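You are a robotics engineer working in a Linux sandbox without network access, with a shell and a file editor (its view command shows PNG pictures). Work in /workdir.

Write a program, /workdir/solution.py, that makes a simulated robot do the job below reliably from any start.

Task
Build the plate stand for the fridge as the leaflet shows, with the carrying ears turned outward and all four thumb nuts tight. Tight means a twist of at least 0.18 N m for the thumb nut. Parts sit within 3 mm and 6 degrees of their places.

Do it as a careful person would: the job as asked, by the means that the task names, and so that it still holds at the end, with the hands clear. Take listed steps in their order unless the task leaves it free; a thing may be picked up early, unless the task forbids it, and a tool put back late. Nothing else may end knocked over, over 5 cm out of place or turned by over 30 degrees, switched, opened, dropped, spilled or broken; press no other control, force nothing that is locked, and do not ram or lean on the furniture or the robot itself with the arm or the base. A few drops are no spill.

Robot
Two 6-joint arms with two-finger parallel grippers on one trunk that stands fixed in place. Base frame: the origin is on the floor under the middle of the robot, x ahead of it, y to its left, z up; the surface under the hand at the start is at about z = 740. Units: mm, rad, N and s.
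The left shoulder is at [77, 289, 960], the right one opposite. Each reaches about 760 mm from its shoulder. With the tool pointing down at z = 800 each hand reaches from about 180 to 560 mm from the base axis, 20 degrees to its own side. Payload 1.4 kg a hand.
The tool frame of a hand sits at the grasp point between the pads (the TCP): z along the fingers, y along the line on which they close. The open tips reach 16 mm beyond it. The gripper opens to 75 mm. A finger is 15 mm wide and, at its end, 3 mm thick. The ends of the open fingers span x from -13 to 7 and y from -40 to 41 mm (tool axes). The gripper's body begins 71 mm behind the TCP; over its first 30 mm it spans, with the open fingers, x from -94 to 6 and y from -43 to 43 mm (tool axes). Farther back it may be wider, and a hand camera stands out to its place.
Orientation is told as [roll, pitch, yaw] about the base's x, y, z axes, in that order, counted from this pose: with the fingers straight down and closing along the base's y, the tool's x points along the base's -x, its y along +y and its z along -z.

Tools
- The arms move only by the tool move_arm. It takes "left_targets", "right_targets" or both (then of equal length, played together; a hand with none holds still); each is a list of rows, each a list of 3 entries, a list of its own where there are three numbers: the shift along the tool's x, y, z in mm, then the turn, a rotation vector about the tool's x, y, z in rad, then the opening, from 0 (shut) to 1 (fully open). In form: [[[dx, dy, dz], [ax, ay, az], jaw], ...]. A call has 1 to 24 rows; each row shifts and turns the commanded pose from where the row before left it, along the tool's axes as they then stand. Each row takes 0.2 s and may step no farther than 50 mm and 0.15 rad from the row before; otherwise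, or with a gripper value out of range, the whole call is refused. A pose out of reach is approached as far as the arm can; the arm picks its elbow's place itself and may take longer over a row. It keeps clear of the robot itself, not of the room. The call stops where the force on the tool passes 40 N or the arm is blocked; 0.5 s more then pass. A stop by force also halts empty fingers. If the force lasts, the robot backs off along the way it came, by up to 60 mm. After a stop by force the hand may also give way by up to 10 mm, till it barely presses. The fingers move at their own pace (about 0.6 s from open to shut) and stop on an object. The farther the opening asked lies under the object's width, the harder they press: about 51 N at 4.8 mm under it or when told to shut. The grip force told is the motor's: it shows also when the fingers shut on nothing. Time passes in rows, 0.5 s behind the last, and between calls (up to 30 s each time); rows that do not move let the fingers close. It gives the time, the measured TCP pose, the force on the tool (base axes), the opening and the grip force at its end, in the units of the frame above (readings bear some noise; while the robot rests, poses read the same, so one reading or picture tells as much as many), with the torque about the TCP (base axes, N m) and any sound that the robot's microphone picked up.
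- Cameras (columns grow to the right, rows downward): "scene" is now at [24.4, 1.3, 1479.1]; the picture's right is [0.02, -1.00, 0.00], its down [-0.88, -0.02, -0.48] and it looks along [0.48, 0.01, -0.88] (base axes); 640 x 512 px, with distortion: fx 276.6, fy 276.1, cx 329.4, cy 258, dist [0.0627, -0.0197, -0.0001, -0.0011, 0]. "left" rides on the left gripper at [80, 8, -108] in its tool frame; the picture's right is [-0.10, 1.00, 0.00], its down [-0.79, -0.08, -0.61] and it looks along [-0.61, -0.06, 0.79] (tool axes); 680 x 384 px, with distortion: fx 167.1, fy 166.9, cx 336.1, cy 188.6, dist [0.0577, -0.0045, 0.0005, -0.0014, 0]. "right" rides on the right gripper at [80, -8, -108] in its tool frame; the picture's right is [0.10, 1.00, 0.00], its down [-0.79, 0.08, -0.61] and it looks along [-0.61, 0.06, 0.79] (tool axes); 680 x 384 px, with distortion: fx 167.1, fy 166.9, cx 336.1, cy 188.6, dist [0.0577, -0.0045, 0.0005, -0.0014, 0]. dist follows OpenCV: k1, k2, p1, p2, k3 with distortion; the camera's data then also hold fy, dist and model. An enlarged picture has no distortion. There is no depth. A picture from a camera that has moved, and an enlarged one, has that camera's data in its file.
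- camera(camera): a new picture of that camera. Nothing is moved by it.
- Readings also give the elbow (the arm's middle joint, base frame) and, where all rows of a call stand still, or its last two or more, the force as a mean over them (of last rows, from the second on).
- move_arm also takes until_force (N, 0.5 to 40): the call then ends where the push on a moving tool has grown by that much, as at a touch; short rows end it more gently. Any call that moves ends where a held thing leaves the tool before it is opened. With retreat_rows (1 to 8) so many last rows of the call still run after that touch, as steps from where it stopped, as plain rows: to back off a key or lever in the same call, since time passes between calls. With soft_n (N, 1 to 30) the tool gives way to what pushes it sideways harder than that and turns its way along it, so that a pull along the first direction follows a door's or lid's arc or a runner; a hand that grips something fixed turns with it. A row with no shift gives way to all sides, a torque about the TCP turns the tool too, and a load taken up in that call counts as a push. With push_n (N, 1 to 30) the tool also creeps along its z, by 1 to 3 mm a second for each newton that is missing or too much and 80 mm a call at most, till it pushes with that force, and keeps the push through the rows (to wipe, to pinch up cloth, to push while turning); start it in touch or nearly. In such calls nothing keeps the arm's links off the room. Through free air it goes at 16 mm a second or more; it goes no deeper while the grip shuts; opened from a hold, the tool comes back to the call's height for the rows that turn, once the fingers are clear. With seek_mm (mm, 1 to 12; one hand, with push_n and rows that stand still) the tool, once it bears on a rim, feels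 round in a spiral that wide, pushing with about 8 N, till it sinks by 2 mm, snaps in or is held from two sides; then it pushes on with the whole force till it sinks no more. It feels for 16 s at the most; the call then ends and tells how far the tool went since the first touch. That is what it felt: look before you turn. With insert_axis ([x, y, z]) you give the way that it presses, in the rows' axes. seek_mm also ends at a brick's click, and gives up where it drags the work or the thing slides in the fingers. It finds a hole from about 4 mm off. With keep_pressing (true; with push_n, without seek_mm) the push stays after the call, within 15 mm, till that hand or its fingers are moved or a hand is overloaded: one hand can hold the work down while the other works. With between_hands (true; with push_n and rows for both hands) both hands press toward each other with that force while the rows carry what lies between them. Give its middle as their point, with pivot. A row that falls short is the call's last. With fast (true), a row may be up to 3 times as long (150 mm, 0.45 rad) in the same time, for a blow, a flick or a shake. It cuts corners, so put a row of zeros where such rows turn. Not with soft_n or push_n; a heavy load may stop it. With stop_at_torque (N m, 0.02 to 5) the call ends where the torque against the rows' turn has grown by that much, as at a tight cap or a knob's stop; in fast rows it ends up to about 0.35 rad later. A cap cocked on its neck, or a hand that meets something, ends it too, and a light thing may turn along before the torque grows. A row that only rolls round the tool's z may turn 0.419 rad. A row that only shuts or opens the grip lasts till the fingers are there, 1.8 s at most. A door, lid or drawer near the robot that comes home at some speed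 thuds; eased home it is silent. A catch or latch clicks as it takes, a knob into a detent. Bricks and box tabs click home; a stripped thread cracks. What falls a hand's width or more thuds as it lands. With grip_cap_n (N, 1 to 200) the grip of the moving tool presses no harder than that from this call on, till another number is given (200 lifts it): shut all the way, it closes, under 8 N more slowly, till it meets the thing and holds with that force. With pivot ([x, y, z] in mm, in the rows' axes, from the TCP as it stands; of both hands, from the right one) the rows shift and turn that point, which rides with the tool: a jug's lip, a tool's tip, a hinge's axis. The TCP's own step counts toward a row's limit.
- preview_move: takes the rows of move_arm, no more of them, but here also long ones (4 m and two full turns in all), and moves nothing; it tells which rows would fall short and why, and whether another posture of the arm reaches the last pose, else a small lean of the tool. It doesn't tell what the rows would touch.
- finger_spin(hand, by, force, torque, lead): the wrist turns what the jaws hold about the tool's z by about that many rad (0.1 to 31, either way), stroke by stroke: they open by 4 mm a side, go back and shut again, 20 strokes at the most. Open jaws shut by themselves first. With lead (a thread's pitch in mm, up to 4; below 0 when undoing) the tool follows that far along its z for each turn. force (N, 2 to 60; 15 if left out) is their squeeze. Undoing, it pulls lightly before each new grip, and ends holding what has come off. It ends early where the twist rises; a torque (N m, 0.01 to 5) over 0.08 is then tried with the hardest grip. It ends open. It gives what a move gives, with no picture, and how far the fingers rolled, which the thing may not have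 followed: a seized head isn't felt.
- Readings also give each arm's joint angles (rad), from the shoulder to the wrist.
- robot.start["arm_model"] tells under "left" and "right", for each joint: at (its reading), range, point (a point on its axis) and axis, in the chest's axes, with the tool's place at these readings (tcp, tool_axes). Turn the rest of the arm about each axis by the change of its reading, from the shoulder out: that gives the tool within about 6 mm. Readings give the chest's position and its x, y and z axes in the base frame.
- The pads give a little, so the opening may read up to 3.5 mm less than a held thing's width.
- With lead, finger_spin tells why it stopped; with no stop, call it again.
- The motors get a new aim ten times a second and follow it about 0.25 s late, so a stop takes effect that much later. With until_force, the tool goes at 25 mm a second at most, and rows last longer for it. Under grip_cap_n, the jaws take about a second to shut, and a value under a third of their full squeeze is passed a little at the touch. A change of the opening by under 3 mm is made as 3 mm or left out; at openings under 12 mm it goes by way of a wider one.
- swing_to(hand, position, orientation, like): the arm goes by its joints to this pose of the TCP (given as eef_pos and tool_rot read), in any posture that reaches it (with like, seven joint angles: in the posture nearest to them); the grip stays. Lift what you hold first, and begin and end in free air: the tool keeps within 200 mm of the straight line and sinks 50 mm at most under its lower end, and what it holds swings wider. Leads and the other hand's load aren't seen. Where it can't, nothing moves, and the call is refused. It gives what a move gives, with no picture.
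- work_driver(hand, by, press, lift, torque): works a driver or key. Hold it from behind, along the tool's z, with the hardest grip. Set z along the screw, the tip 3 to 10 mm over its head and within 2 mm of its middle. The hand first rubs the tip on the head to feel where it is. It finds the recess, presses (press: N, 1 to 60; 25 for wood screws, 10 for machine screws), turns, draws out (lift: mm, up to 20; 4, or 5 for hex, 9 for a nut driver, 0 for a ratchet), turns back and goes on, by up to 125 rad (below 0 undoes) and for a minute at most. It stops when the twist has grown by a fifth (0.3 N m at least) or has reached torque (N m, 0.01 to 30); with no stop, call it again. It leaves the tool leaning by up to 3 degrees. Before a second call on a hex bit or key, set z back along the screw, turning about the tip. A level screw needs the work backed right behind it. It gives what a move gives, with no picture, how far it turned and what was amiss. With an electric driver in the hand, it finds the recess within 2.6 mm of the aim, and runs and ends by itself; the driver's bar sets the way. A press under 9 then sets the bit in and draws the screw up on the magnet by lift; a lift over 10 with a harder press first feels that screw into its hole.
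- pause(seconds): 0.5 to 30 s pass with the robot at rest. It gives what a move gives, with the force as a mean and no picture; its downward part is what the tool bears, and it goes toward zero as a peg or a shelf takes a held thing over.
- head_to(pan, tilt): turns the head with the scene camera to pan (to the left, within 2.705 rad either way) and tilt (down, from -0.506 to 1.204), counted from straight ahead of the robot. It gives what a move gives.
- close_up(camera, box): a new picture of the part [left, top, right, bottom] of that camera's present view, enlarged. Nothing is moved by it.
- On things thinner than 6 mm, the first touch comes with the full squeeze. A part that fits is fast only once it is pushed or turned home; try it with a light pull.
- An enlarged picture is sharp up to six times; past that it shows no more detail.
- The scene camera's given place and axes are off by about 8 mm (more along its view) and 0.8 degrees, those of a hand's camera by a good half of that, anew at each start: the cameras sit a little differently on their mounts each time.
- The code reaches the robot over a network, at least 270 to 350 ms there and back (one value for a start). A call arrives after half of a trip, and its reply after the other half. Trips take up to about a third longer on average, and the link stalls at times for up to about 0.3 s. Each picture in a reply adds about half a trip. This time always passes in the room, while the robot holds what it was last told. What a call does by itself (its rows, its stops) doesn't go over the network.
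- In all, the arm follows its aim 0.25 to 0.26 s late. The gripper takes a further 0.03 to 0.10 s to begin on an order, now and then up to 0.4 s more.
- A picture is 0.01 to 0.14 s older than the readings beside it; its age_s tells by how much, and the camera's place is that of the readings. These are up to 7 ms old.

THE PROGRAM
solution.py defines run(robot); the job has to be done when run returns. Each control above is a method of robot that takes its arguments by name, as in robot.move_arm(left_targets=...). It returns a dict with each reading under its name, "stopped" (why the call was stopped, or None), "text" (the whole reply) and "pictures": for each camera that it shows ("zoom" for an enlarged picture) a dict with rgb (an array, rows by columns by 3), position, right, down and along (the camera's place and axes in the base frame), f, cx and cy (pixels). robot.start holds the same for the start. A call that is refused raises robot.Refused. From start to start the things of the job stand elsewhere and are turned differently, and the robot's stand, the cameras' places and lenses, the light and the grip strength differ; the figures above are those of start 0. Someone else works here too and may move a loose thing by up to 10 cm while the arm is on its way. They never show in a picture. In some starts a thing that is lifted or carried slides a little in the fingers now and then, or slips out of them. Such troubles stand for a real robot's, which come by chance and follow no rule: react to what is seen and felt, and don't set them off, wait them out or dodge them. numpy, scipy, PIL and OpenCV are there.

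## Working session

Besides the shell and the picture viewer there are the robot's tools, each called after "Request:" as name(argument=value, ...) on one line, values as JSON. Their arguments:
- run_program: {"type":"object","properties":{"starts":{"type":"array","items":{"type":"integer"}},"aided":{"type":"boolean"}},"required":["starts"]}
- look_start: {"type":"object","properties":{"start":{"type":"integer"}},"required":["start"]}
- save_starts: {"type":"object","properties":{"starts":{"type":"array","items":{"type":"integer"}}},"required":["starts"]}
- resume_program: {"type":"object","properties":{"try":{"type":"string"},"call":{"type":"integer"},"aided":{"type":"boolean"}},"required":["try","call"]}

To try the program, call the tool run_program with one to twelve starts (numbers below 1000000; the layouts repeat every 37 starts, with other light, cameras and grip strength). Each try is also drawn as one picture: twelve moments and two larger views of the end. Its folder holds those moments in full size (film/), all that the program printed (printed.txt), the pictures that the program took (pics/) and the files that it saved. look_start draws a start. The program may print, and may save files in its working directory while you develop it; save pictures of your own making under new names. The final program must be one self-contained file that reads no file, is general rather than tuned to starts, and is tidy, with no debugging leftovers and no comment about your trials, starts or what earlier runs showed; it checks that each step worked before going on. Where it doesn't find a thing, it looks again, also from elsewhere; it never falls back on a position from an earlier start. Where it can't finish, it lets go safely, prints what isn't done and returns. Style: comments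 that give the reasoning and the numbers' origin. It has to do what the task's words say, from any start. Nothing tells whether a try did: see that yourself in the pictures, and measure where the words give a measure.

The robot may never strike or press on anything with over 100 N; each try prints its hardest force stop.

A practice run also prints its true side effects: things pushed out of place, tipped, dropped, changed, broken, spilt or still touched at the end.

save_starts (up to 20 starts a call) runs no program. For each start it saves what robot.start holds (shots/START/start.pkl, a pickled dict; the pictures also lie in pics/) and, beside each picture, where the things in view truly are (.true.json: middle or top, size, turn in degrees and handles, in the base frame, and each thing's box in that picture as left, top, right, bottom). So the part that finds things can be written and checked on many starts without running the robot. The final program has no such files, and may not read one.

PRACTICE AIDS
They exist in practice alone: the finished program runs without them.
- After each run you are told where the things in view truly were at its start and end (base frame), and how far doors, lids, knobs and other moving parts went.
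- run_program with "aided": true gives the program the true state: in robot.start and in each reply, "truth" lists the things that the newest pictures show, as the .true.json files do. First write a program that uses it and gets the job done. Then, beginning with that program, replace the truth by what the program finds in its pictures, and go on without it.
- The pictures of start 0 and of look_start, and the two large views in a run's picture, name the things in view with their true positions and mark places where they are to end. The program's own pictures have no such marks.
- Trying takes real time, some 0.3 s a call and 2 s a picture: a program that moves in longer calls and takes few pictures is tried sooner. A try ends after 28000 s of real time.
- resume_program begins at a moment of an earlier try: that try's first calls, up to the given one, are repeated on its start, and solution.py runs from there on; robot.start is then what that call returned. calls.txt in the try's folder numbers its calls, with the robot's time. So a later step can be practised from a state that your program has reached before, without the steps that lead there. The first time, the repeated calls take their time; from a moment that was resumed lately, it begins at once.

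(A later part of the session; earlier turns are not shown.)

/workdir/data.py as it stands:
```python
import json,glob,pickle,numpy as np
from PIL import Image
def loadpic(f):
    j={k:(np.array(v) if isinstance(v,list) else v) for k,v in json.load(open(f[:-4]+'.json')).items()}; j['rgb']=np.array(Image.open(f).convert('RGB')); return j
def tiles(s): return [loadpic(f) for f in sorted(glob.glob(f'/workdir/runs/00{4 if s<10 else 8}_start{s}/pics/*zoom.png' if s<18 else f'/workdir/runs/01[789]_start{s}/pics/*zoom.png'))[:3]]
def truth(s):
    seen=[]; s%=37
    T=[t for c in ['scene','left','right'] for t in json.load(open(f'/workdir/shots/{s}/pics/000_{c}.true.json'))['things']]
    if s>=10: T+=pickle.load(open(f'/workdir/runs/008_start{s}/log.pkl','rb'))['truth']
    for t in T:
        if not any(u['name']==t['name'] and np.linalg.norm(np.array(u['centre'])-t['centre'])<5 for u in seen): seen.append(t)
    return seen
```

```bash
cd /workdir; sed -n '431,$p' p/80_*.py
```

```text
    def make_available(self, kind):
        """When no part of a kind can be taken: looks closer at one, clears the way to one, or looks for more."""
        if not self.surveyed:
            return self.survey()
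        stuck = [part for part in self.parts if part.kind is kind]
        for part in stuck:
            if not part.close and not any(norm(part.centre - place) < 20 for place in self.searched):
                self.searched.append(part.centre)
                return self.look_closer(kind, part.centre)
        for part in stuck:
            blocker = self.in_the_way(part)
            if blocker:
                return self.set_aside(blocker, [(part.kind.body, shift(x, y) @ part.X) for x in (-180, -90, 0) for y in (-60, 0, 60)])
        if not self.hunt(kind):
            self.ghosts, self.searched = [], []
            raise Trouble(f"no {kind.name} can be found and taken")

    def advance(self, kind, places):
        """Brings one part to one of the open places, or a stop nearer to it."""
        if self.started is not None:
            return self.screw_anew()
        places = self.open_places(kind, places)
        if not places:
            return None
        self.bring_stand_near()
        chosen = self.choose(kind, places)
        if chosen is None:
            return self.make_available(kind)
        part, arm, onward = chosen
        self.pick(arm, part, onward.cost[arm])
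        for _ in range(2):
            room, grip = self.room(), arm.grip.as_held(arm.hold)
            way = min((fits(room, arm, kind, self.cal.stand(), place, [grip]) for place in places), key=lambda way: way.cost[0])
            if way.cost[0] < 3 * Onward.EASY:
                return self.seat(arm, way[0])
            onward.allow_stops(self.shelves(kind))
            if self.best_stop(arm, onward.stops):
                break
            self.hand_over(arm, onward.in_one_hand[self.rig.other(arm)])
            arm = self.rig.other(arm)
        self.put_down(arm, onward.stops)

    def feel_down(self, arm, X, radius):
        """Lowers the held part to X and circles there, so that its holes find the rods if it bears on them."""
        swing = radius / ROD_X * (len(arm.part.kind.holes) > 1)
        poses = [shift(z=z) @ X for z in (7, 4, 2)]
        for k, size in enumerate(np.interp(range(15), (0, 4, 11, 14), (0.3, 1, 1, 0))):
            aside = radius * size * np.array([np.cos(k), np.sin(k)])
            poses.append(shift(*aside) @ X @ turn(2, 0.7 * swing * size * np.sin(1.5 * k)))
        path = arm.solve(np.array(poses) @ arm.hold)
        if np.isnan(path).any():
            raise Trouble(f"the {arm.side} hand's way is out of reach")
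        self.rig.follow({arm: path})

    def seat(self, arm, plan):
        """Lines the held part up over its rods, lowers it and lets go."""
        kind, planned = arm.part.kind, self.cal.stand()
        Y = inv(planned) @ plan["part"]
        top = BOSS_TOP if kind is RING else ROD_TOP
        entry = top - Y[2, 3]
        self.go(arm, shift(z=plan["clear"]) @ plan["part"] @ arm.hold)
        self.lined_up, amend = (arm, kind, Y), np.zeros(3)
        self.see_hold(arm)
        stand = self.see_stand(arm)
        if norm(put(stand, STAND_POINTS) - put(planned, STAND_POINTS), axis=1).max() > 12:
            raise Trouble("the base has been moved")

        def over(height):
            return stand @ shift(*amend) @ shift(z=height) @ Y @ arm.hold

        for radius in (1.2, 2.0, 3.0, 2.0, 3.0):
            self.straight(arm, over(entry + HOVER), 12, free=True)
            stand = self.see_stand(arm)
            arm.way_out = over(plan["clear"])
            # The arm gives about 1 mm for each newton, so 6 mm too deep is a light touch.
            self.feel_down(arm, over(entry - (10 if kind is NUT else 6)) @ inv(arm.hold), radius)
            if kind is not NUT:
                self.straight(arm, over(max(entry - 12, -2)), 4)
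            self.cal.move_stand(self.cal.stand(), 1)
            self.see_hold(arm)
            stand = self.see_stand(arm)
            holes = put(inv(stand) @ arm.pose @ inv(arm.hold), kind.holes)
            # A hole that is lower than the rod's end, and not beside the rod, is on it.
            near = norm((holes - put(Y, kind.holes))[:, :2], axis=1).max() < 6
            if near and holes[:, 2].max() - amend[2] < top - {RING: 2.5, NUT: 3.5}.get(kind, 6):
                break
            if near and kind in (SHORT, LONG, NUT):
                # It bears on the rod's end. That tells its distance from the camera better than its size does.
                ray = holes[0] - (inv(stand) @ self.cal.camera(arm.side, arm.read))[:3, 3]
                amend = ray * np.clip(holes[0, 2] - top, -2, 5) / min(ray[2], -0.6 * norm(ray))
            self.straight(arm, over(entry + HOVER + 8), 8)
            self.see_hold(arm)
        else:
            raise Trouble(f"the {kind.name} doesn't go on")
        if kind is NUT:
            self.has_seated(kind, Y)
            arm.part = None
            return self.screw(arm, arm.pose @ inv(arm.hold))
        self.lower(arm, plan, over(0), Y)

    def lower(self, arm, plan, home, Y):
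        """Takes a part that is on its rods down to its place Y, where the tool is at `home`, and lets go."""
        part, hold, height = arm.part, arm.hold, np.inf
        before = plan["before"] @ inv(plan["tool"]) @ shift(z=plan["drop"]) @ home
        for attempt in range(3):
            if attempt:
                # It hangs on its rods: the hand goes back to it the way it left.
                self.parts.append(Part(part.kind, self.cal.stand() @ shift(z=height) @ Y))
                try:
                    self.go(arm, before, arm.grip.width + 9)
                finally:
                    self.parts.pop()
                self.approach(arm, shift(z=max(height, plan["drop"])) @ home)
                self.rig.set_jaws({arm: 0})
                self.has_taken(arm, part, arm.grip.as_held(hold), arm.pose)
            # A sleeve's chamfer leads it over the rod's shoulder; a flat part has to feel its way.
            for radius in (1.2, 2.0, 3.0) * (len(part.kind.holes) > 1 or attempt > 0):
                T = shift(z=max(plan["drop"] - 3, min(SHOULDER - Y[2, 3], height) - 6)) @ home
                self.feel_down(arm, T @ inv(arm.hold), radius)
                if (arm.pose - T)[2, 3] < 4.5:
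                    break
            self.straight(arm, shift(z=plan["drop"] - 1) @ home, 10)
            self.let_go(arm, before)
            height = self.height_in_stand(arm, part.kind, Y)
            if height is None:
                raise Trouble(f"the {part.kind.name} isn't in its place")
            # The camera tells a height to 2.5 mm.
            if height < 2.5 + attempt:
                return self.has_seated(part.kind, Y)
        raise Trouble(f"the {part.kind.name} is stuck on its way down")

    def has_seated(self, kind, Y):
        self.seated.append((kind, Y))
        self.lined_up, self.searched = None, []
        if kind is NUT:
            self.started, self.to_turn = Y, RUN_DOWN

    def see_seat(self, arm, kind, Y):
        """How high over its place a hand's camera shows a part from where it is; None if it isn't there."""
        X = self.see_stand(arm, also=[(kind.body, self.cal.stand() @ Y)]) @ Y
        view = self.rig.look(arm, put(X, kind.corners), 130)
        # It may also have caught on the boss or on the rod's shoulder.
        for caught in (0, (BOSS_TOP if kind is RING else SHOULDER) - Y[2, 3]):
            fit = view.fit([(kind.body, np.eye(4))], shift(z=caught) @ X, (1, 1, 3, 0.01, 0.01, 0.01),
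                           others=self.stand_things(), widths=(8, 6, 4, 3, 2, 2))
            # Besides its play on the rod, a part seems up to 4 mm off along the line of sight.
            off = kind.centre(fit.X) - kind.centre(X)
            if fit.count > 40 and fit.good > (SURE if caught else LIKELY) and norm(off[:2]) < 5.5 and off[2] > -5:
                return off[2]
        return None

    def height_in_stand(self, arm, kind, Y, look_here=True):
        """Looks for a part at its place; if it doesn't show, then also from the two sides that show most of it."""
        self.cal.move_stand(self.cal.stand(), 1)
        height = self.see_seat(arm, kind, Y) if look_here else None
        if height is not None:
            return height
        X, things = self.cal.stand() @ Y, self.stand_things()
        self.parts.append(Part(kind, X))
        try:
            _, T = viewpoints(self.room(), arm, kind.centre(X), 220)
            eyes = (T @ self.cal.mounts[arm.side])[:, :3, 3]
            shown = np.array([np.mean(~hidden(eye, put(X, kind.corners), things, -0.5)) for eye in eyes])
            # From straight above, a part's height doesn't show.
            shown -= 0.5 * unit(eyes - kind.centre(X))[:, 2] ** 4
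            for _ in range(min(2, len(T))):
                k = shown.argmax()
                self.go(arm, T[k], FULL)
                height = self.see_seat(arm, kind, Y)
                if height is not None:
                    break
                shown -= ramp(norm(eyes - eyes[k], axis=1), 200, 0)
            return height
        finally:
            self.parts.pop()

    # ---- nuts

    def see_nut(self, arm, X):
        """The nut between the fingers anew; it stays upright and turned as X is."""
        view = self.rig.look(arm, put(X, NUT.corners), 130)
        fit = find_held(view, NUT, arm.pose, inv(X) @ arm.pose)
        if fit.good < LIKELY or abs(arm.opening - NUT.grips[0].width) > 4.5:
            raise Trouble("the fingers have lost the nut")
        return shift(*(NUT.centre(fit.X) - NUT.centre(X))) @ X

    def turn_nut(self, arm, X, at, start, end, squeeze):
        """Goes back from an angle to the start with open jaws, grips the nut at X, and turns it clockwise to the end."""
        path, jaws = [], []
        if start != at:
            back = rolling(arm, X, at, start, 0.42)
            path, jaws = [arm.q, *back, back[-1], back[-1]], [NUT_OPEN] * (len(back) + 2)
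        # Leading it down by half a millimetre more for each rad makes the thread catch.
        forth = rolling(arm, X, start, end, 0.33, (PITCH / (2 * np.pi) + 0.5) * (end - start))
        self.rig.follow({arm: np.vstack([*path, forth])}, jaws=jaws + [0], fast=True, grip_cap_n=squeeze)

    def tighten(self, arm, X, at, start):
        """Turns on with the full grip in small steps; tells the greatest twist, and the angle reached.

        On a tight nut the pads slip at 0.1 to 0.6 N m, by where they are on its twelve flats,
        so the steps go on for a good flat. Each adds 0.15 N m at most.
        """
        most = 0.0
        for _ in range(13):
            self.turn_nut(arm, X, at, start, start + 0.05, 200)
            at = start = start + 0.05
            most = max(most, arm.torque - TWIST_DOUBT)
            if most > 1.5 * TIGHT:
                break
        return most, at

    def screw(self, arm, X):
        """Runs the nut at X, which the fingers are on, down its rod and tightens it."""
        X = upright(X)
        arm.way_out = shift(z=OFF_NUT) @ X @ NUT.grips[0].held
        (first, last), at, start = stroke(arm, X), 0.0, 0.0
        for _ in range(6):
            while self.to_turn > 0:
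                # So light a grip just slips when the nut gets home.
                self.turn_nut(arm, X, at, start, last, 10)
                self.to_turn -= last - start
                X, at, start = self.see_nut(arm, X), last, first
            most, at = self.tighten(arm, X, at, max(first, (first + last) / 2 - 0.35))
            height = (inv(self.see_stand(arm) @ self.started) @ X)[2, 3]
            if most > TIGHT:
                break
            self.to_turn, start = max(4.0, (height - 2) * 2 * np.pi / PITCH), first
        self.rig.set_jaws({arm: NUT_OPEN})
        arm.way_out = shift(z=OFF_NUT) @ arm.pose
        self.straight(arm, arm.way_out, 12)
        # The camera tells a nut's height to 2.5 mm.
        if most < TIGHT or height > 4:
            raise Trouble("a nut doesn't get tight on its ear")
        self.started, self.searched = None, []

    def screw_anew(self):
        """Takes hold of the nut that has been started, if it is still on its rod, and goes on with it."""
        Y, grip = self.started, NUT.grips[0]
        rest = [(kind, place) for kind, place in self.seated if place is not Y]
        things = [(STAND.body, self.cal.stand())] + [(kind.body, self.cal.stand() @ place) for kind, place in rest]
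        ways = {arm: fits(Room(self.chart, things + self.loose()), arm, NUT, self.cal.stand(), Y, [grip]) for arm in self.arms}
        arm = min(ways, key=lambda arm: ways[arm].cost[0])
        if np.isinf(ways[arm].cost[0]):
            raise Trouble("no hand gets at a nut that isn't tight")
        X = ways[arm][0]["part"]
        self.go(arm, shift(z=OFF_NUT + 6) @ X @ grip.held, NUT_OPEN)
        X = shift(z=3) @ self.see_stand(arm) @ inv(self.cal.stand()) @ X
        fit = find_in_air(self.rig.look(arm, put(X, NUT.corners), 130), NUT, X, [])
        if fit.good < SEEN:
            self.seated, self.started = rest, None
            raise Trouble("a nut has come off its rod")
        X = shift(*(NUT.centre(fit.X) - NUT.centre(X))) @ X
        self.approach(arm, X @ grip.held)
        self.rig.set_jaws({arm: 0}, 10)
        self.screw(arm, X)

    # ---- the whole

    def open_places(self, kind, places):
        """Those of a step's places that are still empty."""
        return [place for place in places
                if not any(k is kind and norm(kind.centre(Y) - kind.centre(place)) < 5 for k, Y in self.seated)]

    def back_out(self):
        """Takes the hands straight out of whatever they are in; only a well held part comes along."""
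        for arm in self.arms:
            if arm.part and not self.holds(arm):
                arm.part = None
            if not arm.part and arm.jaw == 0:
                self.rig.set_jaws({arm: max(arm.opening, arm.grip.width if arm.grip else 0) + 10})
            if arm.way_out is not None and apart(arm.way_out, arm.pose) > 10:
                T, arm.way_out = arm.way_out, None
                self.straight(arm, T, 10)

    def recover(self):
        """After a step has gone wrong: looks at the table anew and empties the hands."""
        self.back_out()
        self.survey()
        for arm in self.arms:
            if arm.part:
                self.lined_up = None
                self.put_down(arm, [(spot, 0.0) for spot in spots(self.room(), arm.part.kind, 20)] + [(arm.part, 30.0)])
        if self.lined_up:
            # A part that has slipped out over its rod may have slid into its place.
            (arm, kind, Y), self.lined_up = self.lined_up, None
            height = 0.0 if kind is NUT else self.height_in_stand(arm, kind, Y, look_here=False)
            if height is not None and height < 4:
                self.has_seated(kind, Y)
                self.survey()
            elif height is not None:
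                # It hangs at the rod's end, from where it can be lifted off like any loose part.
                self.keep([Part(kind, shift(z=height) @ self.cal.stand() @ Y, close=True), *self.parts])

    def persist(self, step, *arguments):
        """Does a step, anew after each setback."""
        for attempt in range(6):
            try:
                if attempt:
                    self.recover()
                return step(*arguments)
            except SETBACKS as setback:
                last = setback
        raise last

    def assemble(self):
        for kind, places in STEPS:
            if self.open_places(kind, places) and kind in (RING, BAR, NUT):
                self.persist(self.survey)
            # Enough for each part to need two stops, a search and its way cleared.
            for _ in range(8 * len(places) + 20):
                if not self.open_places(kind, places) and self.started is None:
                    break
                self.persist(self.advance, kind, places)
            else:
                raise Trouble(f"the {kind.name} gets no nearer to its place")

    def build(self):
        try:
            self.persist(self.begin)
            self.persist(self.survey)
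            for arm in self.arms:
                self.persist(self.calibrate, arm)
            self.assemble()
            self.persist(self.survey)
        except SETBACKS as setback:
            self.give_up(setback)
        else:
            print("The plate stand is built, and its four thumb nuts are tight.")

    def give_up(self, setback):
        """Puts down what is held, takes the hands away, and tells what is left to do."""
        self.lined_up = None
        for step in (self.recover, self.back_out, *(functools.partial(self.park, arm) for arm in self.arms)):
            with contextlib.suppress(*SETBACKS):
                step()
        left = [f"{len(self.open_places(*step))} x {step[0].name}" for step in STEPS if self.open_places(*step)]
        print(f"Not finished, as {setback}. Still to fit: {', '.join(left) or 'nothing'}.",
              "One nut isn't tight." * (self.started is not None))


def run(robot):
    Job(robot).build()
```

```bash
cd /workdir; cat p/60_*.py; cat devrun.py
```

```text
# -------------------------------------------------------------------------------------- arms

FULL = 75.0  # the gripper's widest opening


class Trouble(Exception):
    """A step didn't work. The job looks at the table again and goes on from what it sees."""


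# A picture that shows too little can also make a fit fail in its arithmetic.
SETBACKS = (Trouble, ValueError, IndexError, cv2.error)


def read_pose(state, side):
    T = shift(*state[side + "_eef_pos"])
    T[:3, :3] = Rotation.from_euler("xyz", state[side + "_tool_rot"]).as_matrix() @ DOWN[:3, :3]
    return T


def eased(count):
    """Shares of a way for rows that start and end gently."""
    steps = np.r_[0.5, np.ones(max(0, int(np.ceil(count - 1.2)))), 0.5, 0.2]
    return np.cumsum(steps) / steps.sum()


class Arm:
    """One arm. Its postures are true joint angles: the readings plus the calibration's offsets.

    Friction lets a joint follow only when its command leads by some 10 mrad, and its weight makes
    it sag. So each command is set ahead by both, as learnt from where moves end. Since the joints
    stick and slip, the tool still ends about a millimetre off.
    """

    FRICTION = np.array([0.0055, 0.012, 0.012, 0.012, 0.010, 0.010])
    FINE = np.array([0.0005, 0.0005, 0.0005, 0.001, 0.001, 0.001])  # 0.2 mm at the tool

    def __init__(self, rig, side):
        self.rig, self.side, self.sign = rig, side, SIDES[side]
        self.friction, self.sag, self.way = self.FRICTION.copy(), np.zeros(6), np.ones(6)
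        self.aim, self.in_step = self.read, False  # the command, and whether it is exactly known
        self.jaw = FULL
        self.part = self.grip = self.hold = None  # what it holds, by which Grip, and the tool's pose in it
        self.way_out = None  # where the tool has to go, straight, before it is free to travel

    @property
    def read(self):
        # The pose is told more finely than the joints.
        q = np.delete(self.rig.state[self.side + "_joint angles"], 2)
        fine = inverse(self.sign, read_pose(self.rig.state, self.side))
        return fine if (abs(fine - q) < 0.005).all() else q

    @property
    def offsets(self):
        return self.rig.cal.part(self.side, 1)

    @property
    def q(self):
        return self.read + self.offsets

    @property
    def pose(self):
        return self.rig.cal.tool(self.side, self.read)

    @property
    def opening(self):
        return self.rig.state[self.side + "_opening"]

    @property
    def torque(self):
        """About the vertical, as it resists a clockwise turn (N m)."""
        return self.rig.state[self.side + "_wrist_torque"][2]

    @property
    def load(self):
        """What it holds, as balls in the tool's frame."""
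        return None if self.part is None else balls(self.part.kind.body, inv(self.hold))

    def solve(self, T):
        return inverse(self.sign, inv(self.rig.cal.foot(self.side)) @ T)

    def slack(self, q):
        return slack(q - self.offsets)

    def frames(self, q):
        foot = self.rig.cal.foot(self.side)
        return [foot @ frame for frame in links(self.sign, q)]

    def line(self, T, step=15.0):
        """Postures that take the tool straight to T, at most `step` mm a row."""
        here = self.pose
        way = untwist(inv(here) @ T)
        path = self.solve(np.array([here @ twist(s * way) for s in eased(max(norm(way[:3]), 200 * norm(way[3:])) / step)]))
        if np.isnan(path).any():
            raise Trouble(f"the {self.side} hand's way is out of reach")
        return path

    def sweep(self, postures):
        """Rows through the postures by the joints, at most 40 mm or 0.13 rad each."""
        path = []
        for a, b in zip([self.q, *postures], postures):
            T = forward(self.sign, a + np.linspace(0, 1, 9)[:, None] * (b - a))
            steps = np.array([untwist(step) for step in inv(T[:-1]) @ T[1:]])
            count = 8 * max(norm(steps[:, :3], axis=1).max() / 40, norm(steps[:, 3:], axis=1).max() / 0.13)
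            path.extend(a + eased(count)[:, None] * (b - a))

    def commands(self, path):
        """Commands for a path, each joint ahead by its lag; and which joints end it in a good slide."""
        out, at, run = [self.aim], self.read, np.zeros(6)
        for q in path - self.offsets:
            moving = abs(q - at) > self.FINE
            way = np.where(moving, np.sign(q - at), self.way)
            run = run * (way == self.way) + moving * abs(q - at)
            at, self.way = np.where(moving, q, at), way
            out.append(np.where(moving, q + self.sag + way * self.friction, out[-1]).clip(LOW, HIGH))
        return np.array(out), run > 0.01

    def has_strayed(self):
        """In free air, whether it lies farther from its command than friction allows."""
        return (abs(self.aim - self.read - self.sag) > self.friction + 0.018).any()

    def learn(self, sliding):
        surprise = sliding * np.clip(self.aim - self.read - self.sag - self.way * self.friction, -0.008, 0.008)
        self.sag += 0.35 * surprise
        self.friction += 0.08 * self.way * surprise


class Rig:
    """The robot: its arms, its cameras and their calibration."""

    def __init__(self, robot):
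        self.robot, self.state = robot, dict(robot.start)
        self.lenses = robot.start["pictures"]
        self.cal = Calibration({side: inv(read_pose(self.state, side)) @ frame_of(self.lenses[side]) for side in SIDES}, None)
        self.whites = {name: table_colour(picture["rgb"]) for name, picture in self.lenses.items()}
        self.arms = [Arm(self, side) for side in SIDES]

    def other(self, arm):
        return self.arms[arm is self.arms[0]]

    def call(self, tool, **arguments):
        try:
            reply = getattr(self.robot, tool)(**arguments)
        except self.robot.Refused as refusal:
            raise Trouble(f"a call was refused: {refusal}") from refusal
        self.state.update(reply)
        return reply

    def get_in_step(self, arm):
        """Rows count from the last command. Where that isn't known, one absolute move sets it."""
        if not arm.in_step:
            aim = arm.read + arm.sag
            T = forward(arm.sign, aim)
            # If it is refused, the learnt lags make up for the difference till the next try.
            with contextlib.suppress(Trouble):
                self.call("swing_to", hand=arm.side, position=T[:3, 3].tolist(), like=np.insert(aim, 2, 0).tolist(),
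                          orientation=Rotation.from_matrix((T @ DOWN)[:3, :3]).as_euler("xyz").tolist())
                arm.aim, arm.in_step = aim, True

    def send(self, commands, jaws=None, **options):
        """Plays joint commands {arm: (n, 6)}, the present one first, as rows of move_arm.

        `jaws` are the openings on the way to each further command, if they change.
        """
        # Long steps are cut up, alike for both arms, to keep under 50 mm and 0.15 rad a row (if fast, 3 times that).
        pieces, stride = 1, 3 if options.get("fast") else 1
        for arm, c in commands.items():
            T = forward(arm.sign, c)
            steps = np.array([untwist(step) for step in inv(T[:-1]) @ T[1:]])
            pieces = np.maximum(pieces, np.maximum(norm(steps[:, :3], axis=1) / 47, norm(steps[:, 3:], axis=1) / 0.145) / stride)
        marks = np.r_[0, np.concatenate([i + np.arange(1, n + 1) / n for i, n in enumerate(np.ceil(pieces))])]
        commands = {arm: np.column_stack([np.interp(marks, range(len(c)), j) for j in c.T]) for arm, c in commands.items()}
        for first in range(0, len(marks) - 1, 24):
            for arm, c in commands.items():
                T = forward(arm.sign, c[first:first + 25])
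                options[arm.side + "_targets"] = rows = []
                for x, mark in zip(map(untwist, inv(T[:-1]) @ T[1:]), marks[first:]):
                    if jaws is not None:
                        arm.jaw = float(jaws[min(int(mark), len(jaws) - 1)])
                    rows.append([x[:3].tolist(), x[3:].tolist(), arm.jaw / FULL])
            stopped = self.call("move_arm", **options)["stopped"]
            for arm, c in commands.items():
                arm.aim, arm.in_step = (arm.read, False) if stopped else (c[first:first + 25][-1], arm.in_step)
            if stopped:
                raise Trouble(f"a move was stopped: {stopped}")

    def follow(self, paths, free=False, **options):
        """Moves arms along paths {arm: postures} of equal length; `free` says that they end in free air."""
        plans = {arm: arm.commands(path) for arm, path in paths.items()}
        self.send({arm: np.vstack([c, c[-1]]) for arm, (c, _) in plans.items()}, **options)
        for arm, (_, sliding) in plans.items():
            if free and arm.has_strayed():
                # The robot has changed a row, to keep clear of itself; the next rows would count from elsewhere.
                arm.in_step = False
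                self.get_in_step(arm)
                self.follow({arm: arm.sweep(paths[arm][-1:])})
            else:
                arm.learn(sliding & free)

    def set_jaws(self, openings, squeeze=200):
        for arm, opening in openings.items():
            arm.jaw = float(np.clip(opening, 0, FULL))
        self.send({arm: np.array([arm.aim] * 2) for arm in openings}, grip_cap_n=squeeze)

    def overview(self):
        """The table in three enlarged pictures of the head camera: x from 145 to 800, y to 700 either way."""
        lens = self.lenses["scene"]
        tiles = []
        for middle in (-0.56, 0, 0.56):
            box = lens["f"] * np.array([middle - 0.42, -0.27, middle + 0.42, 0.402]) + [lens["cx"], lens["cy"]] * 2
            tiles.append(self.snap("scene", box))
        if self.cal.head is None:
            self.cal.head = frame_of(tiles[0])
        return mosaic(tiles)

    def scene_view(self, picture):
        hands = [thing for arm in self.arms for thing in hand_at(arm.pose, arm.opening)]
        return View(picture, self.cal.camera("scene"), self.whites["scene"], [([PLATE], np.eye(4)), *hands])

    def snap(self, camera, box):
        """An enlarged picture of a box, which is pushed inside the camera's view if need be."""
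        size = np.array(self.lenses[camera]["rgb"].shape[1::-1])
        extent = np.minimum(np.subtract(box[2:], box[:2]), size)
        corner = np.clip(box[:2], 0, size - extent)
        return self.call("close_up", camera=camera, box=np.r_[corner, corner + extent].round(2).tolist())["pictures"]["zoom"]

    def hand_view(self, arm, picture):
        return View(picture, self.cal.camera(arm.side, arm.read), self.whites[arm.side], hand_at(arm.pose, arm.opening))

    def look(self, arm, points, narrowest=150):
        """An enlarged view, from a hand's camera, of as many of the points as it can show."""
        lens = self.lenses[arm.side]
        size = np.array(lens["rgb"].shape[1::-1])
        local = put(inv(self.cal.camera(arm.side, arm.read)), points)
        flat = (local[:, :2] / np.maximum(local[:, 2:], 10)).clip(-1.05, 1.05)
        half = max(narrowest / 2, ((np.ptp(flat, axis=0) * lens["f"] / 2 + 8) * size[0] / size).max()) * size / size[0]
        middle = (flat.min(0) + flat.max(0)) / 2
        middle = middle * (1 + lens["dist"][0] * middle @ middle) * lens["f"] + [lens["cx"], lens["cy"]]
        return self.hand_view(arm, self.snap(arm.side, np.r_[middle - half, middle + half]))




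# ======================= development wrapper
import os, re, pickle, time, traceback, glob
np.set_printoptions(precision=2, suppress=True, linewidth=200)
LOG = open("log.txt", "a", buffering=1)
FRAMES = open("frames.pkl", "ab")
os.makedirs("ov", exist_ok=True); os.makedirs("st", exist_ok=True)
DEV = dict(calls=0, pics=0, view=None, t=0, truth=[], depth=0, fits=[])
def log(*a): print(f"[{DEV['calls']} t{DEV['t']:.0f}]" + " " * DEV["depth"], *a, file=LOG)
class Spy:
    def __init__(s, r): s.r = r; s.start = r.start; s.Refused = r.Refused
    def __getattr__(s, n):
        def f(**k):
            DEV["calls"] += 1
            if DEV["calls"] > DEV.get("cap", 1e9): raise RuntimeError("cap")
            try: r = getattr(s.r, n)(**k)
            except s.Refused as e: log("REFUSED", n, e); raise
            DEV["t"] = r.get("time", DEV["t"])
            if r.get("truth"): DEV["truth"] = r["truth"]
            DEV["text"] = r.get("text", "")
            if n == "close_up": DEV["pics"] += 1
            if r.get("stopped") or n in ("finger_spin",) or re.search("sound|hear|thud|crack|click", r.get("text", "")) or "seek_mm" in k: log("TEXT", n, re.sub(r"(left|right)_(joint|elbow|tool_rot).*\n|chest.*\n|head pan.*", "", r["text"]).replace("\n", " | ")[:900])
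            return r
        return f
_vi = View.__init__
def _view_init(s, *a, **k): _vi(s, *a, **k); DEV["view"] = s; DEV["fits"] = []
View.__init__ = _view_init
_vf = View.fit
def _view_fit(s, *a, **k): f = _vf(s, *a, **k); DEV["fits"].append(f.good); return f
View.fit = _view_fit
def overlay(name, things, others=(), **more):
    v = DEV["view"]; bodies = {id(k.body): k.name for k in [STAND, *KIT]}
    pickle.dump(dict(name=name, call=DEV["calls"], pic=DEV["pics"], camera=v.camera, screens=[X for _, X in v.screens], truth=DEV["truth"], things=[(bodies[id(b)], X) for b, X in things], **more), FRAMES); FRAMES.flush()
    v = DEV["view"]; im = v.rgb[..., ::-1].copy()
    for t in things:
        for u in v.outline([t], [o for o in [*things, *others] if o is not t], gap=4)[1]: cv2.circle(im, tuple(np.round(u).astype(int)), 0, (0, 0, 255), -1)
    cv2.imwrite(f"ov/{DEV['calls']:04d}_{name}.jpg", im, [1, 92])
TN = {"base": "plate stand base", "ring": "plate ring", "bar": "plate bar", "ear": "carrying ear"}
def vs_truth(kind, X):
    c = put(X, (0, 0, 96)) if kind is STAND else kind.centre(X)
    T = [t for t in DEV["truth"] if t["name"] == TN.get(kind.name, kind.name)]
    if not T: return ""
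    t = min(T, key=lambda t: norm(c - t["centre"]))
    return f"err {c - t['centre']} tilt {t.get('tilt')} dyaw {(np.degrees(yaw_of(X)) - t['yaw'] + 45) % 90 - 45:.1f}"
def true_miss(kind, stand, X):
    """estimated minus true place of a part relative to the stand"""
    out = []
    for name, c in ((TN.get(kind.name, kind.name), kind.centre(stand @ X)), (TN["base"], put(stand, (0, 0, 96)))):
        T = [t for t in DEV["truth"] if t["name"] == name]
        if not T: return ""
        t = min(T, key=lambda t: norm(c - t["centre"])); out.append((c - t["centre"], t))
    return f"BIAS {stand[:3, :3].T @ (out[0][0] - out[1][0])} truetilt {out[0][1].get('tilt')}"
def wrap(cls, name, after=None, before=None):
    f = getattr(cls, name)
    def g(s, *a, **k):
        if before: before(s, *a, **k)
        DEV["depth"] += 1
        try: r = f(s, *a, **k)
        except SETBACKS as e:
            if not hasattr(e, "told"):
                if not isinstance(e, Trouble): log("TROUBLE ARITH", traceback.format_exc())
                e.told = 1; log("TROUBLE in", name, e, np.array(DEV["fits"][-6:]))
                if name.startswith("see"): overlay("bad_" + name, [])
            raise
        finally: DEV["depth"] -= 1
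        if after:
            try: after(s, r, *a, **k)
            except Exception: log("devfail", traceback.format_exc())
        return r
    setattr(cls, name, g)
def x6(T): x = untwist(T); return np.r_[x[:3], np.degrees(x[3:])]
def force(arm): return np.array(arm.rig.state[arm.side + "_contact_force"])
def a_stand(s, r, arm, view=None, also=()):
    log("stand", arm.side, np.array(DEV["fits"][-3:]), "local", x6(inv(s.cal.stand()) @ r), vs_truth(STAND, r))
    overlay("stand", [(b, r @ Y) for b, Y in s.group] + s.in_hand(arm))
    if arm.part:
        X = inv(r) @ arm.pose @ inv(arm.hold); h = put(X, arm.part.kind.holes)
        rods = np.array(RODS + [(0, 0)]); log("  holes off", np.array([p[:2] - rods[norm(rods - p[:2], axis=1).argmin()] for p in h]).ravel(), "z", h[:, 2], "tilt %.1f" % np.degrees(min(tilt_of(X), np.pi - tilt_of(X))), true_miss(arm.part.kind, r, X))
wrap(Job, "see_stand", a_stand)
def a_hold(s, r, arm):
    log("hold", arm.side, "%.1f good %.2f n %d" % (arm.opening, r.good, r.count), "vs grip", x6(inv(arm.grip.held) @ arm.hold), vs_truth(arm.part.kind, arm.pose @ inv(arm.hold))); overlay("hold", s.in_hand(arm), tool=arm.pose, prior=DEV["prior"], opening=arm.opening)
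wrap(Job, "see_hold", a_hold, lambda s, arm: DEV.update(prior=arm.hold))
def b_part(s, arm, part): DEV["was"] = part.centre
def a_part(s, r, arm, part):
    log("part", part.kind.name, part.centre, "moved", part.centre - DEV["was"], "tilt %.0f" % np.degrees(tilt_of(part.X)), "%.2f" % max(DEV["fits"][-4:]), vs_truth(part.kind, part.X)); overlay("part", s.loose())
wrap(Job, "see_part", a_part, b_part)
def a_survey(s, r, *a):
    log("survey", s.cal.stand()[:2, 3], "%.0f" % np.degrees(yaw_of(s.cal.stand())), vs_truth(STAND, s.cal.stand()), [(p.kind.name[:2], *map(int, p.centre), int(np.degrees(tilt_of(p.X))), round(p.good, 2)) for p in s.parts]); overlay("survey", s.stand_things() + s.loose())
wrap(Job, "survey", a_survey)
def a_closer(s, r, kind, target): log("CLOSER", target, [(p.kind.name[:2], *map(int, p.centre), int(np.degrees(tilt_of(p.X))), round(p.good, 2)) for p in s.parts if p.close]); overlay("closer", s.stand_things() + s.loose())
wrap(Job, "look_closer", a_closer)
def a_feel(s, r, arm, X, radius): log("feel", radius, "off", (put(arm.pose @ inv(arm.hold), arm.part.kind.holes) - put(X, arm.part.kind.holes)).ravel(), "F", force(arm))
wrap(Job, "feel_down", a_feel)
def _view_fit2(s, *a, **k): f = _view_fit(s, *a, **k); DEV["fit"] = f; return f
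View.fit = _view_fit2
def a_seated(s, r, arm, kind, Y):
    f = DEV["fit"]; log("SEATED" if r is not None else "SEATED NOT", kind.name, "good %.2f n %d" % (f.good, f.count), x6(inv(s.cal.stand() @ Y) @ f.X), vs_truth(kind, s.cal.stand() @ Y)); overlay("seated", s.stand_things() + [(kind.body, f.X)])
wrap(Job, "see_seat", a_seated)
wrap(Job, "straight", lambda s, r, arm, T, *a, **k: log("straight", T[:3, 3], "off", (arm.pose - T)[:3, 3], "%.1f deg" % np.degrees(angle_between(T, arm.pose)), "F", force(arm)))
wrap(Job, "travel", lambda s, r, arm, T, *a, **k: log("travel", arm.side, T[:3, 3], "off", (arm.pose - T)[:3, 3]))
wrap(Job, "calibrate", lambda s, r, arm: log("cal", arm.side, (s.cal.x[Calibration.ARM[arm.side]:][:18].reshape(3, 6) * [1, 1, 1, 57, 57, 57]).ravel()))
for n in ("carry_stand", "seat", "put_down", "set_aside", "screw", "let_go", "recover", "hunt", "hand_over", "lower"):
    if hasattr(Job, n): wrap(Job, n, None, lambda s, *a, n=n, **k: log(n.upper()))
wrap(Job, "pick", lambda s, r, arm, *a: log("picked pitch %.0f" % np.degrees(tilt_of(arm.hold @ DOWN))), lambda s, arm, part, *a: log("PICK", arm.side, part.kind.name, part.centre))
wrap(Arm, "has_strayed", lambda s, r: r and log("TEXT STRAYED", s.side, (s.aim - s.read - s.sag) * 1000, s.read, re.sub(r"(left|right)_(joint|elbow|tool_rot|wrist|opening|gripper).*\n|chest.*\n|head pan.*", "", DEV["text"]).replace("\n", " | ")[:500]))
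def a_nut(s, r, arm, X): log("nut", "%.2f" % max(DEV["fits"])); overlay("nut", [(NUT.body, r)])
wrap(Job, "see_nut", a_nut)
wrap(Job, "tighten", lambda s, r, arm, X, *a: log("TEXT TIGHTEN most %.2f at %.2f" % r, put(inv(s.cal.stand()), X[:3, 3])))
wrap(Job, "turn_nut", lambda s, r, arm, X, at, start, end, sq: log("turn %.2f-%.2f" % (start, end), sq, "z %.1f" % (X[2, 3] - TABLE), "tq %.2f" % arm.torque, force(arm), arm.opening))
wrap(Job, "give_up", None, lambda s, e: log("TROUBLE GIVE UP", e))
for n in ("survey", "choose", "make_available", "bring_stand_near", "screw_anew", "begin"): wrap(Job, n)
KINDS = {k.name: k for k in [STAND, *KIT]}
class P(pickle.Pickler):
    def persistent_id(s, o):
        if isinstance(o, Kind): return o.name
        if isinstance(o, Spy): return "robot"
        if isinstance(o, type) and o.__name__ in globals() and o.__module__ == Job.__module__: return "class " + o.__name__
def save_state(s, *a, **k):
    log("STATE saved; cpu %.0f" % time.process_time()); P(open(f"st/{DEV['calls']}.pkl", "wb")).dump(s)
wrap(Job, "advance", None, save_state)
RESUME = None
def run(robot):
    spy = Spy(robot)
    if "experiment" in globals(): experiment(int(os.getcwd().split("start")[-1]))
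    try:
        if RESUME:
            class U(pickle.Unpickler):
                def persistent_load(s, i): return spy if i == "robot" else globals()[i[6:]] if i.startswith("class ") else KINDS[i]
            job = U(open(RESUME, "rb")).load(); DEV["calls"] = int(os.path.basename(RESUME)[:-4]); job.assemble()
        else:
            Job(spy).build()
    except Exception:
        log(traceback.format_exc()); print(traceback.format_exc()[-600:])
    log("END cpu %.0f" % time.process_time(), DEV["pics"], "pics")
```

```bash
cd /workdir; cat p/40_*.py; cat dev.py
```

```text
# ------------------------------------------------------------------------------------ survey

MAT = 8.0  # thickness of the kit's mats, and again the height of the rails on them
CARD, LEAN = 330.0, 0.15  # the leaflet's height at most, and how much it leans back at least
LEVEL = (20, 20, 10, 0.03, 0.03, 0.1)  # how far off the stand may seem to a camera that is a little off


def lying(kind, height, rocking):
    """How far a resting part may be from its guess: `height` mm up or down, its ends `rocking` mm more."""
    return 15, 15, height, rocking / kind.size, rocking / kind.size, 0.1


class Part:
    def __init__(self, kind, X, good=1.0, close=False):
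        self.kind, self.X, self.good = kind, X, good
        self.close = close  # whether X comes from a hand's camera

    @property
    def centre(self):
        return self.kind.centre(self.X)

    @property
    def thing(self):
        return self.kind.body, self.X

    def is_near(self, other):
        return self.kind is other.kind and norm(self.centre - other.centre) < 17


def morph(layer, operation, rows, columns):
    return cv2.morphologyEx(layer, operation, np.ones((rows, columns)))


def blobs(layer, rows, columns, least):
    """The groups of more than `least` cells, largest first, where gaps of so many cells don't part a group."""
    _, labels, stats, _ = cv2.connectedComponentsWithStats(morph(layer, cv2.MORPH_CLOSE, rows, columns))
    return [cv2.findNonZero(layer * (labels == k)) for k in 1 + np.argsort(-stats[1:, 4]) if stats[k, 4] > least]


class Chart:
    """The table from above in 5 mm cells: its extent, the mats on it, and where the leaflet stands."""

    def __init__(self, view, things):
        self.x, self.y = np.arange(150, 900, 5.0), np.arange(-800, 850, 5.0)
        grid = np.dstack(np.meshgrid(self.x, self.y, indexing="ij"))
        bare = np.uint8(~np.any([view.silhouette(body, X) for body, X in things], axis=0))

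        def layer(image, height):
            u = view.pixels(np.insert(grid, 2, height, axis=2))
            return np.uint8(view.read(image, u) * view.inside(u) > 0.5)

        wood = morph(layer(view.colours["wood"], TABLE), cv2.MORPH_OPEN, 3, 3)
        # The table is 1.2 m wide; what else is orange stands beside it.
        deep = wood.sum(0) > 25
        middle = self.y[np.convolve(deep, np.ones(240), "same").argmax()]
        self.sides = self.y[deep & (abs(self.y - middle) < 630)][[0, -1]]
        self.table = np.uint8(np.outer((self.x >= self.x[wood.sum(1) > 40][0]) & (self.x < 800),
                                       (self.y >= self.sides[0]) & (self.y <= self.sides[1])))
        inner = morph(self.table, cv2.MORPH_ERODE, 1, 9)
        # The leaflet is the one large white thing; the near edge of its outline is where it stands.
        white = layer(view.colours["white"] * bare, TABLE) & inner & (self.x > 500)[:, None]
        self.leaflet = None
        for cells in blobs(morph(white, cv2.MORPH_OPEN, 2, 7), 5, 15, 400)[:1]:
            card = cv2.fillConvexPoly(np.zeros_like(white), cv2.convexHull(cells), 1)
            near = np.where(card.any(0), self.x[card.argmax(0)], np.inf)
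            foot = np.flatnonzero(near < np.median(near[np.isfinite(near)]) + 45)
            line = cv2.fitLine(np.float32(np.column_stack([self.y[foot], near[foot]])), cv2.DIST_FAIR, 3, 0.01, 0.01)[:, 0]
            self.leaflet = np.array([(line[3] + (y - line[2]) * line[1] / line[0], y) for y in self.y[foot[[0, -1]]]])
            self.table &= 1 - morph(card, cv2.MORPH_DILATE, 3, 7)
        # The mats are the large blue-grey rectangles; parts on them cut them into strips.
        grey = layer(view.colours["grey"] * bare, TABLE + MAT) & self.table & inner
        self.mats = np.zeros_like(grey)
        for cells in blobs(morph(grey, cv2.MORPH_OPEN, 2, 7), 19, 7, 500):
            cv2.fillConvexPoly(self.mats, np.int32(np.round(cv2.boxPoints(cv2.minAreaRect(cells)))), 1)
        # Edges on the mats that are none of the things are rails and pegs.
        edges = np.float32(morph(bare, cv2.MORPH_ERODE, 9, 9) & (norm(np.dstack(view.slopes), axis=2) > 3 * view.noise))
        self.clutter = layer(2.5 * cv2.GaussianBlur(edges, (0, 0), 2), TABLE + 2 * MAT) & morph(self.mats, cv2.MORPH_ERODE, 5, 5)

    def read(self, layer, points):
        i, j = (np.round((points[..., k] - axis[0]) / 5).astype(int) for k, axis in enumerate((self.x, self.y)))
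        return (layer[i.clip(0, len(self.x) - 1), j.clip(0, len(self.y) - 1)] > 0) & (i >= 0)

    def height(self, points):
        return TABLE + MAT * self.read(self.mats, points)


def floor_under(chart, kind, X, stand):
    """The height on which a part's lowest point probably lies."""
    x, y, _ = put(inv(stand), kind.centre(X))
    if abs(x) < 135 and abs(y) < 75:
        return TABLE + (BOSS_TOP if np.hypot(x, y) < 50 else BOARD_TOP)
    core = balls(kind.body, X)
    on_mat = chart.read(chart.mats, core[core[:, 2] - core[:, 3] < kind.bottom(X) + 5]).mean()
    # Bars and ears are laid out on rails, though an ear may have slipped off them.
    return TABLE + ramp(on_mat, 0.1, 0.6) * MAT * {BAR: 2, EAR: 1.6}.get(kind, 1)


def seed_map(view, colour, scale):
    """High where a part of that colour may be."""
    if colour != "steel":
        return view.colours[colour].copy()
    # A steel nut differs little from the mat, but it has edges that run every way.
    gx, gy = ((g / view.noise).clip(-5, 5) for g in view.slopes)
    xx, xy, yy = (cv2.GaussianBlur((a * b).sum(2), (0, 0), 8 * scale) for a, b in ((gx, gx), (gx, gy), (gy, gy)))
    weaker = (xx + yy) / 2 - np.hypot((xx - yy) / 2, xy)
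    # Its dark bore is filled in first, and then the thin seams along other things' edges are taken out.
    steel = morph(view.colours["steel"], cv2.MORPH_CLOSE, int(8 * scale), int(8 * scale))
    steel = morph(steel, cv2.MORPH_OPEN, int(10 * scale), int(10 * scale))
    return ramp(np.sqrt(weaker.clip(0)), 1.0, 2.2) * cv2.GaussianBlur(steel, (0, 0), 5 * scale)


def merit(view, kind, fit):
    """How surely a fit is a real part (0 to 1)."""
    # From close by the outline says nearly all; and in the hand's shadow, white takes on the table's colour.
    benefit = 0.8 * ramp(view.scale(fit.X[:3, 3]), 1.8, 3)
    # An outline that is mostly hidden fits anywhere.
    share = fit.count / max(1, len(view.outline([(kind.body, fit.X)])[0]))
    good = fit.good * max(benefit, ramp(fit.colour, 0.4, 0.8)) * ramp(share, 0.1, 0.6)
    if kind is NUT and good:
        # Gloss on the table and light from pine on the mat look like steel too, but they go on beyond the outline.
        pixel = view.scale(fit.X[:3, 3])
        round_it = view.silhouette(kind.body, fit.X, int(7 * pixel)) & ~view.silhouette(kind.body, fit.X, int(3 * pixel))
        good = min(1.0, 1.15 * good) * ramp(view.colours["steel"][round_it].mean(), 0.55, 0.2)
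    return float(good)


# The order of the search, the usual ways to lie first: the colour that gives a part away, over
# what radius it is averaged (mm), its least peak, and the kinds with the rests that may show so.
SEEDS = (("green", 4, 0.5, ((RING, slice(None)), (BAR, slice(30)), (EAR, slice(36)), (EAR, slice(36, None)))),
         ("black", 5, 0.6, ((LONG, slice(1)), (LONG, slice(1, None)))),
         ("white", 4, 0.5, ((SHORT, slice(1)), (SHORT, slice(1, None)))),
         ("pine", 7, 0.3, ((BAR, slice(30, 60)), (BAR, slice(60, None)))),
         ("steel", 2, 0.3, ((NUT, slice(2)), (NUT, slice(2, None)))))
SURE, SEEN, LIKELY, DOUBTFUL = 0.72, 0.62, 0.5, 0.38  # shares of an outline that lie on edges


def search(view, chart, stand, known, wanted):
    """The loose parts in a view, other than the things already known; `wanted` counts them by kind."""
    open_ = chart.read(chart.table, view.ground(np.dstack(np.meshgrid(*map(np.arange, view.size))), TABLE))
    scale = view.scale(view.ground(view.size / 2, TABLE))
    margin, known, found = 1 + int(2 * scale), list(known), []
    # A part that has slipped may lie on the board, so of the stand only boss and rods are left out.
    for body, X in known:
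        open_ &= ~view.silhouette(body[1:] if body is STAND.body else body, X, margin)
    board = view.silhouette(STAND.body[:1], stand, margin)

    def lacking(kind):
        return sum(p.kind is kind and p.good > SURE for p in found) < wanted.get(kind, 0)

    for colour, radius, least, kinds in SEEDS:
        rest = seed_map(view, colour, scale) * (open_ & ~(board & (colour == "pine")))
        for _ in range(16):
            _, height, _, seed = cv2.minMaxLoc(cv2.GaussianBlur(rest, (0, 0), radius * scale))
            if height < least or not any(lacking(kind) for kind, _ in kinds):
                break
            best = None
            for kind, which in kinds:
                if lacking(kind) and (best is None or best.good < SURE):
                    guesses = [kind.resting(R, np.zeros(2), TABLE + (BOARD_TOP if board[seed[::-1]] else 6)) for R in kind.rests[which]]
                    guesses = [shift(*view.ground(seed, kind.centre(X)[2])[:2]) @ X for X in guesses]
                    fit = view.match(kind, guesses, 55 if colour == "green" and kind is BAR else kind.size,
                                     lying(kind, kind.size / 16, 2.5), known, seed=seed)
                    good = merit(view, kind, fit)
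                    # A disc seen aslant also fits at the mirrored tilt, so a rarer way to lie has to fit clearly better.
                    needed = DOUBTFUL if best is None else best.good + 0.12 * (best.kind is kind)
                    if view.silhouette(kind.body, fit.X, margin)[seed[::-1]] and good > needed:
                        best = Part(kind, fit.X, good)
            if best and not any(best.is_near(part) and best.good < part.good + 0.1 for part in found):
                # One view can't tell near from high: slide it along the ray onto what it lies on.
                lift = floor_under(chart, best.kind, best.X, stand) - best.kind.bottom(best.X)
                best.X = shift(*(view.ground(view.pixels(best.centre), best.centre[2] + lift) - best.centre)) @ best.X
                best.X = view.fit([(best.kind.body, np.eye(4))], best.X, lying(best.kind, 2, 4),
                                  others=view.overlapping(known, best.centre, best.kind.size), widths=(3, 2, 2)).X
                found = [part for part in found if not best.is_near(part)] + [best]
                if best.good > LIKELY:
                    covered = view.silhouette(*best.thing, margin)
                    open_ &= ~covered
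                    rest[covered] = 0
                    known.append(best.thing)
            cv2.circle(rest, seed, int(max(16, 4 * radius) * scale), 0, -1)
    found.sort(key=lambda p: -p.good)
    return [p for kind, count in wanted.items() for p in [p for p in found if p.kind is kind][:count]]


def find_again(view, part, others, thorough):
    """A part close to where it was seen, and how surely. If thorough, it may also lie in another way."""
    kind, options = part.kind, [[part.X]]
    if thorough:
        options.append([kind.resting(R, part.centre, kind.bottom(part.X)) for R in kind.rests])
    best = part.X, 0.0
    for guesses in options:
        fit = view.match(kind, guesses, 16, lying(kind, 5, 4), others)
        best = max(best, (fit.X, merit(view, kind, fit)), key=lambda b: b[1])
        if best[1] > 0.8:
            break
    return best


def find_held(view, kind, tool, hold):
    """A part in the fingers. The pads leave it free to slide along them and to swivel about the closing line."""
    X, pads = tool @ inv(hold), tool @ shift(z=TIP - 7)
    sigma, scale = np.array([4, 0.7, 3, 0.015, 0.06, 0.015]), view.scale(pads[:3, 3])
    starts = [X]
    for pitch in (0, 0.07, -0.07, 0.2, -0.2):
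        start = pads @ turn(1, pitch) @ inv(pads) @ X
        step = view.slide([(kind.body, start)], int(9 * scale))[1]
        starts.append(shift(*view.camera[:3, :2] @ step / scale) @ start)

    def worth(fit):
        # Seen end on, a sleeve's top alone fits at many tilts; but mostly a part stays as it was taken.
        moved = untwist(inv(pads) @ fit.X @ inv(X) @ pads)
        return fit.explained - 5 * np.log1p(np.square(moved / (5, 1, 5, 0.015, 0.015, 0.015))).sum()

    return max((view.fit([(kind.body, np.eye(4))], start, sigma, X, tool, widths=(12, 9, 6, 4, 3, 2, 2)) for start in starts), key=worth)


def find_in_air(view, kind, X, others):
    """A part that the other hand holds out, near X."""
    scale = view.scale(kind.centre(X))
    step = view.slide([(kind.body, X)], int(min(14 * scale, 100)))[1]
    fits = [view.fit([(kind.body, np.eye(4))], start, (5, 5, 5, 0.04, 0.04, 0.04), X, others=others, widths=(14, 11, 8, 6, 4, 3, 2, 2))
            for start in (X, shift(*view.camera[:3, :2] @ step / scale) @ X)]
    return max(fits, key=lambda fit: fit.explained)


def find_stand(view, seated):
    """The stand, with the parts that are in it, anywhere in a view."""
    scale = view.scale(view.ground(view.size / 2, TABLE))
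    peaks = cv2.GaussianBlur(view.colours["pine"], (0, 0), 50 * scale)
    best = None
    for _ in range(3):
        seed = cv2.minMaxLoc(peaks)[3]
        guesses = [shift(*view.ground(seed, TABLE + BOARD_TOP)[:2], TABLE) @ R for R in STAND.rests]
        if seated:
            guesses += [X @ turn(2, np.pi) for X in guesses]
        fit = view.match(STAND, guesses, 110, LEVEL, extra=seated)
        fit = view.fit([(STAND.body, np.eye(4)), *seated], fit.X, LEVEL, widths=(12, 10, 8, 6, 4, 3, 2, 2))
        if best is None or fit.good > best.good:
            best = fit
        if best.good > SURE:
            break
        cv2.circle(peaks, seed, int(120 * scale), 0, -1)
    return best


import glob,time,pickle,sys,re
for _f in sorted(glob.glob('/workdir/p/[1-9]*.py')): exec(compile(open(_f).read(),_f,'exec'))
from data import *
np.set_printoptions(precision=2,suppress=True,linewidth=170)
def draw(v,things,im=None,col=(0,255,0),others=(),k=1):
    if im is None: im=cv2.resize(v.rgb,None,fx=k,fy=k,interpolation=cv2.INTER_CUBIC)[...,::-1].copy()
    for u in v.outline(things,others,gap=3)[1]: cv2.circle(im,tuple(np.round((u+.5)*k-.5).astype(int)),0 if k==1 else 1,col,-1)
    return im
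def grid(ims,cols,f,scale=1):
    h=max(i.shape[0] for i in ims);w=max(i.shape[1] for i in ims); M=np.zeros((h*((len(ims)+cols-1)//cols),w*cols,3),np.uint8)
    for n,i in enumerate(ims): M[n//cols*h:n//cols*h+i.shape[0],n%cols*w:n%cols*w+i.shape[1]]=i
    cv2.imwrite(f,M if scale==1 else cv2.resize(M,None,fx=scale,fy=scale,interpolation=cv2.INTER_AREA))
def frames(run,pat):
    """(call, picture file, line) for logged lines"""
    calls=[l.split() for l in open(f'runs/{run}/calls.txt')]; shots=[int(c[0]) for c in calls if c[-1]=='close_up']
    files=dict(zip(shots,sorted(glob.glob(f'runs/{run}/pics/*zoom.png'))))
    for l in open(f'runs/{run}/log.txt'):
        m=re.match(r'\[(\d+) t\d+\]\s*'+pat,l)
        if m: yield int(m[1]),files[int(m[1])],l
KINDS={k.name:k for k in [STAND,*KIT]}
class U(pickle.Unpickler):
    def persistent_load(s,i): return None if i=='robot' else globals()[i[6:]] if i.startswith('class ') else KINDS[i]
    def find_class(s,m,n): return globals()[n] if 'run_path' in m else super().find_class(m,n)
def loadjob(f): return U(open(f,'rb')).load()
def dumped(run,*names):
    files=sorted(glob.glob(f'runs/{run}/pics/*zoom.png')); f=open(f'runs/{run}/frames.pkl','rb')
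    while True:
        try: d=pickle.load(f)
        except EOFError: return
        if d['name'] in names: d['file']=files[d['pic']-1]; d['things']=[(KINDS[k],X) for k,X in d['things']]; yield d
import json
def loadpic(f):
    d=json.load(open(f[:-4]+'.json')); d['rgb']=cv2.imread(f)[...,::-1].copy(); return d
def viewof(d,white=np.zeros(3),screens=()): return View(loadpic(d['file']),d['camera'],white,screens)
```

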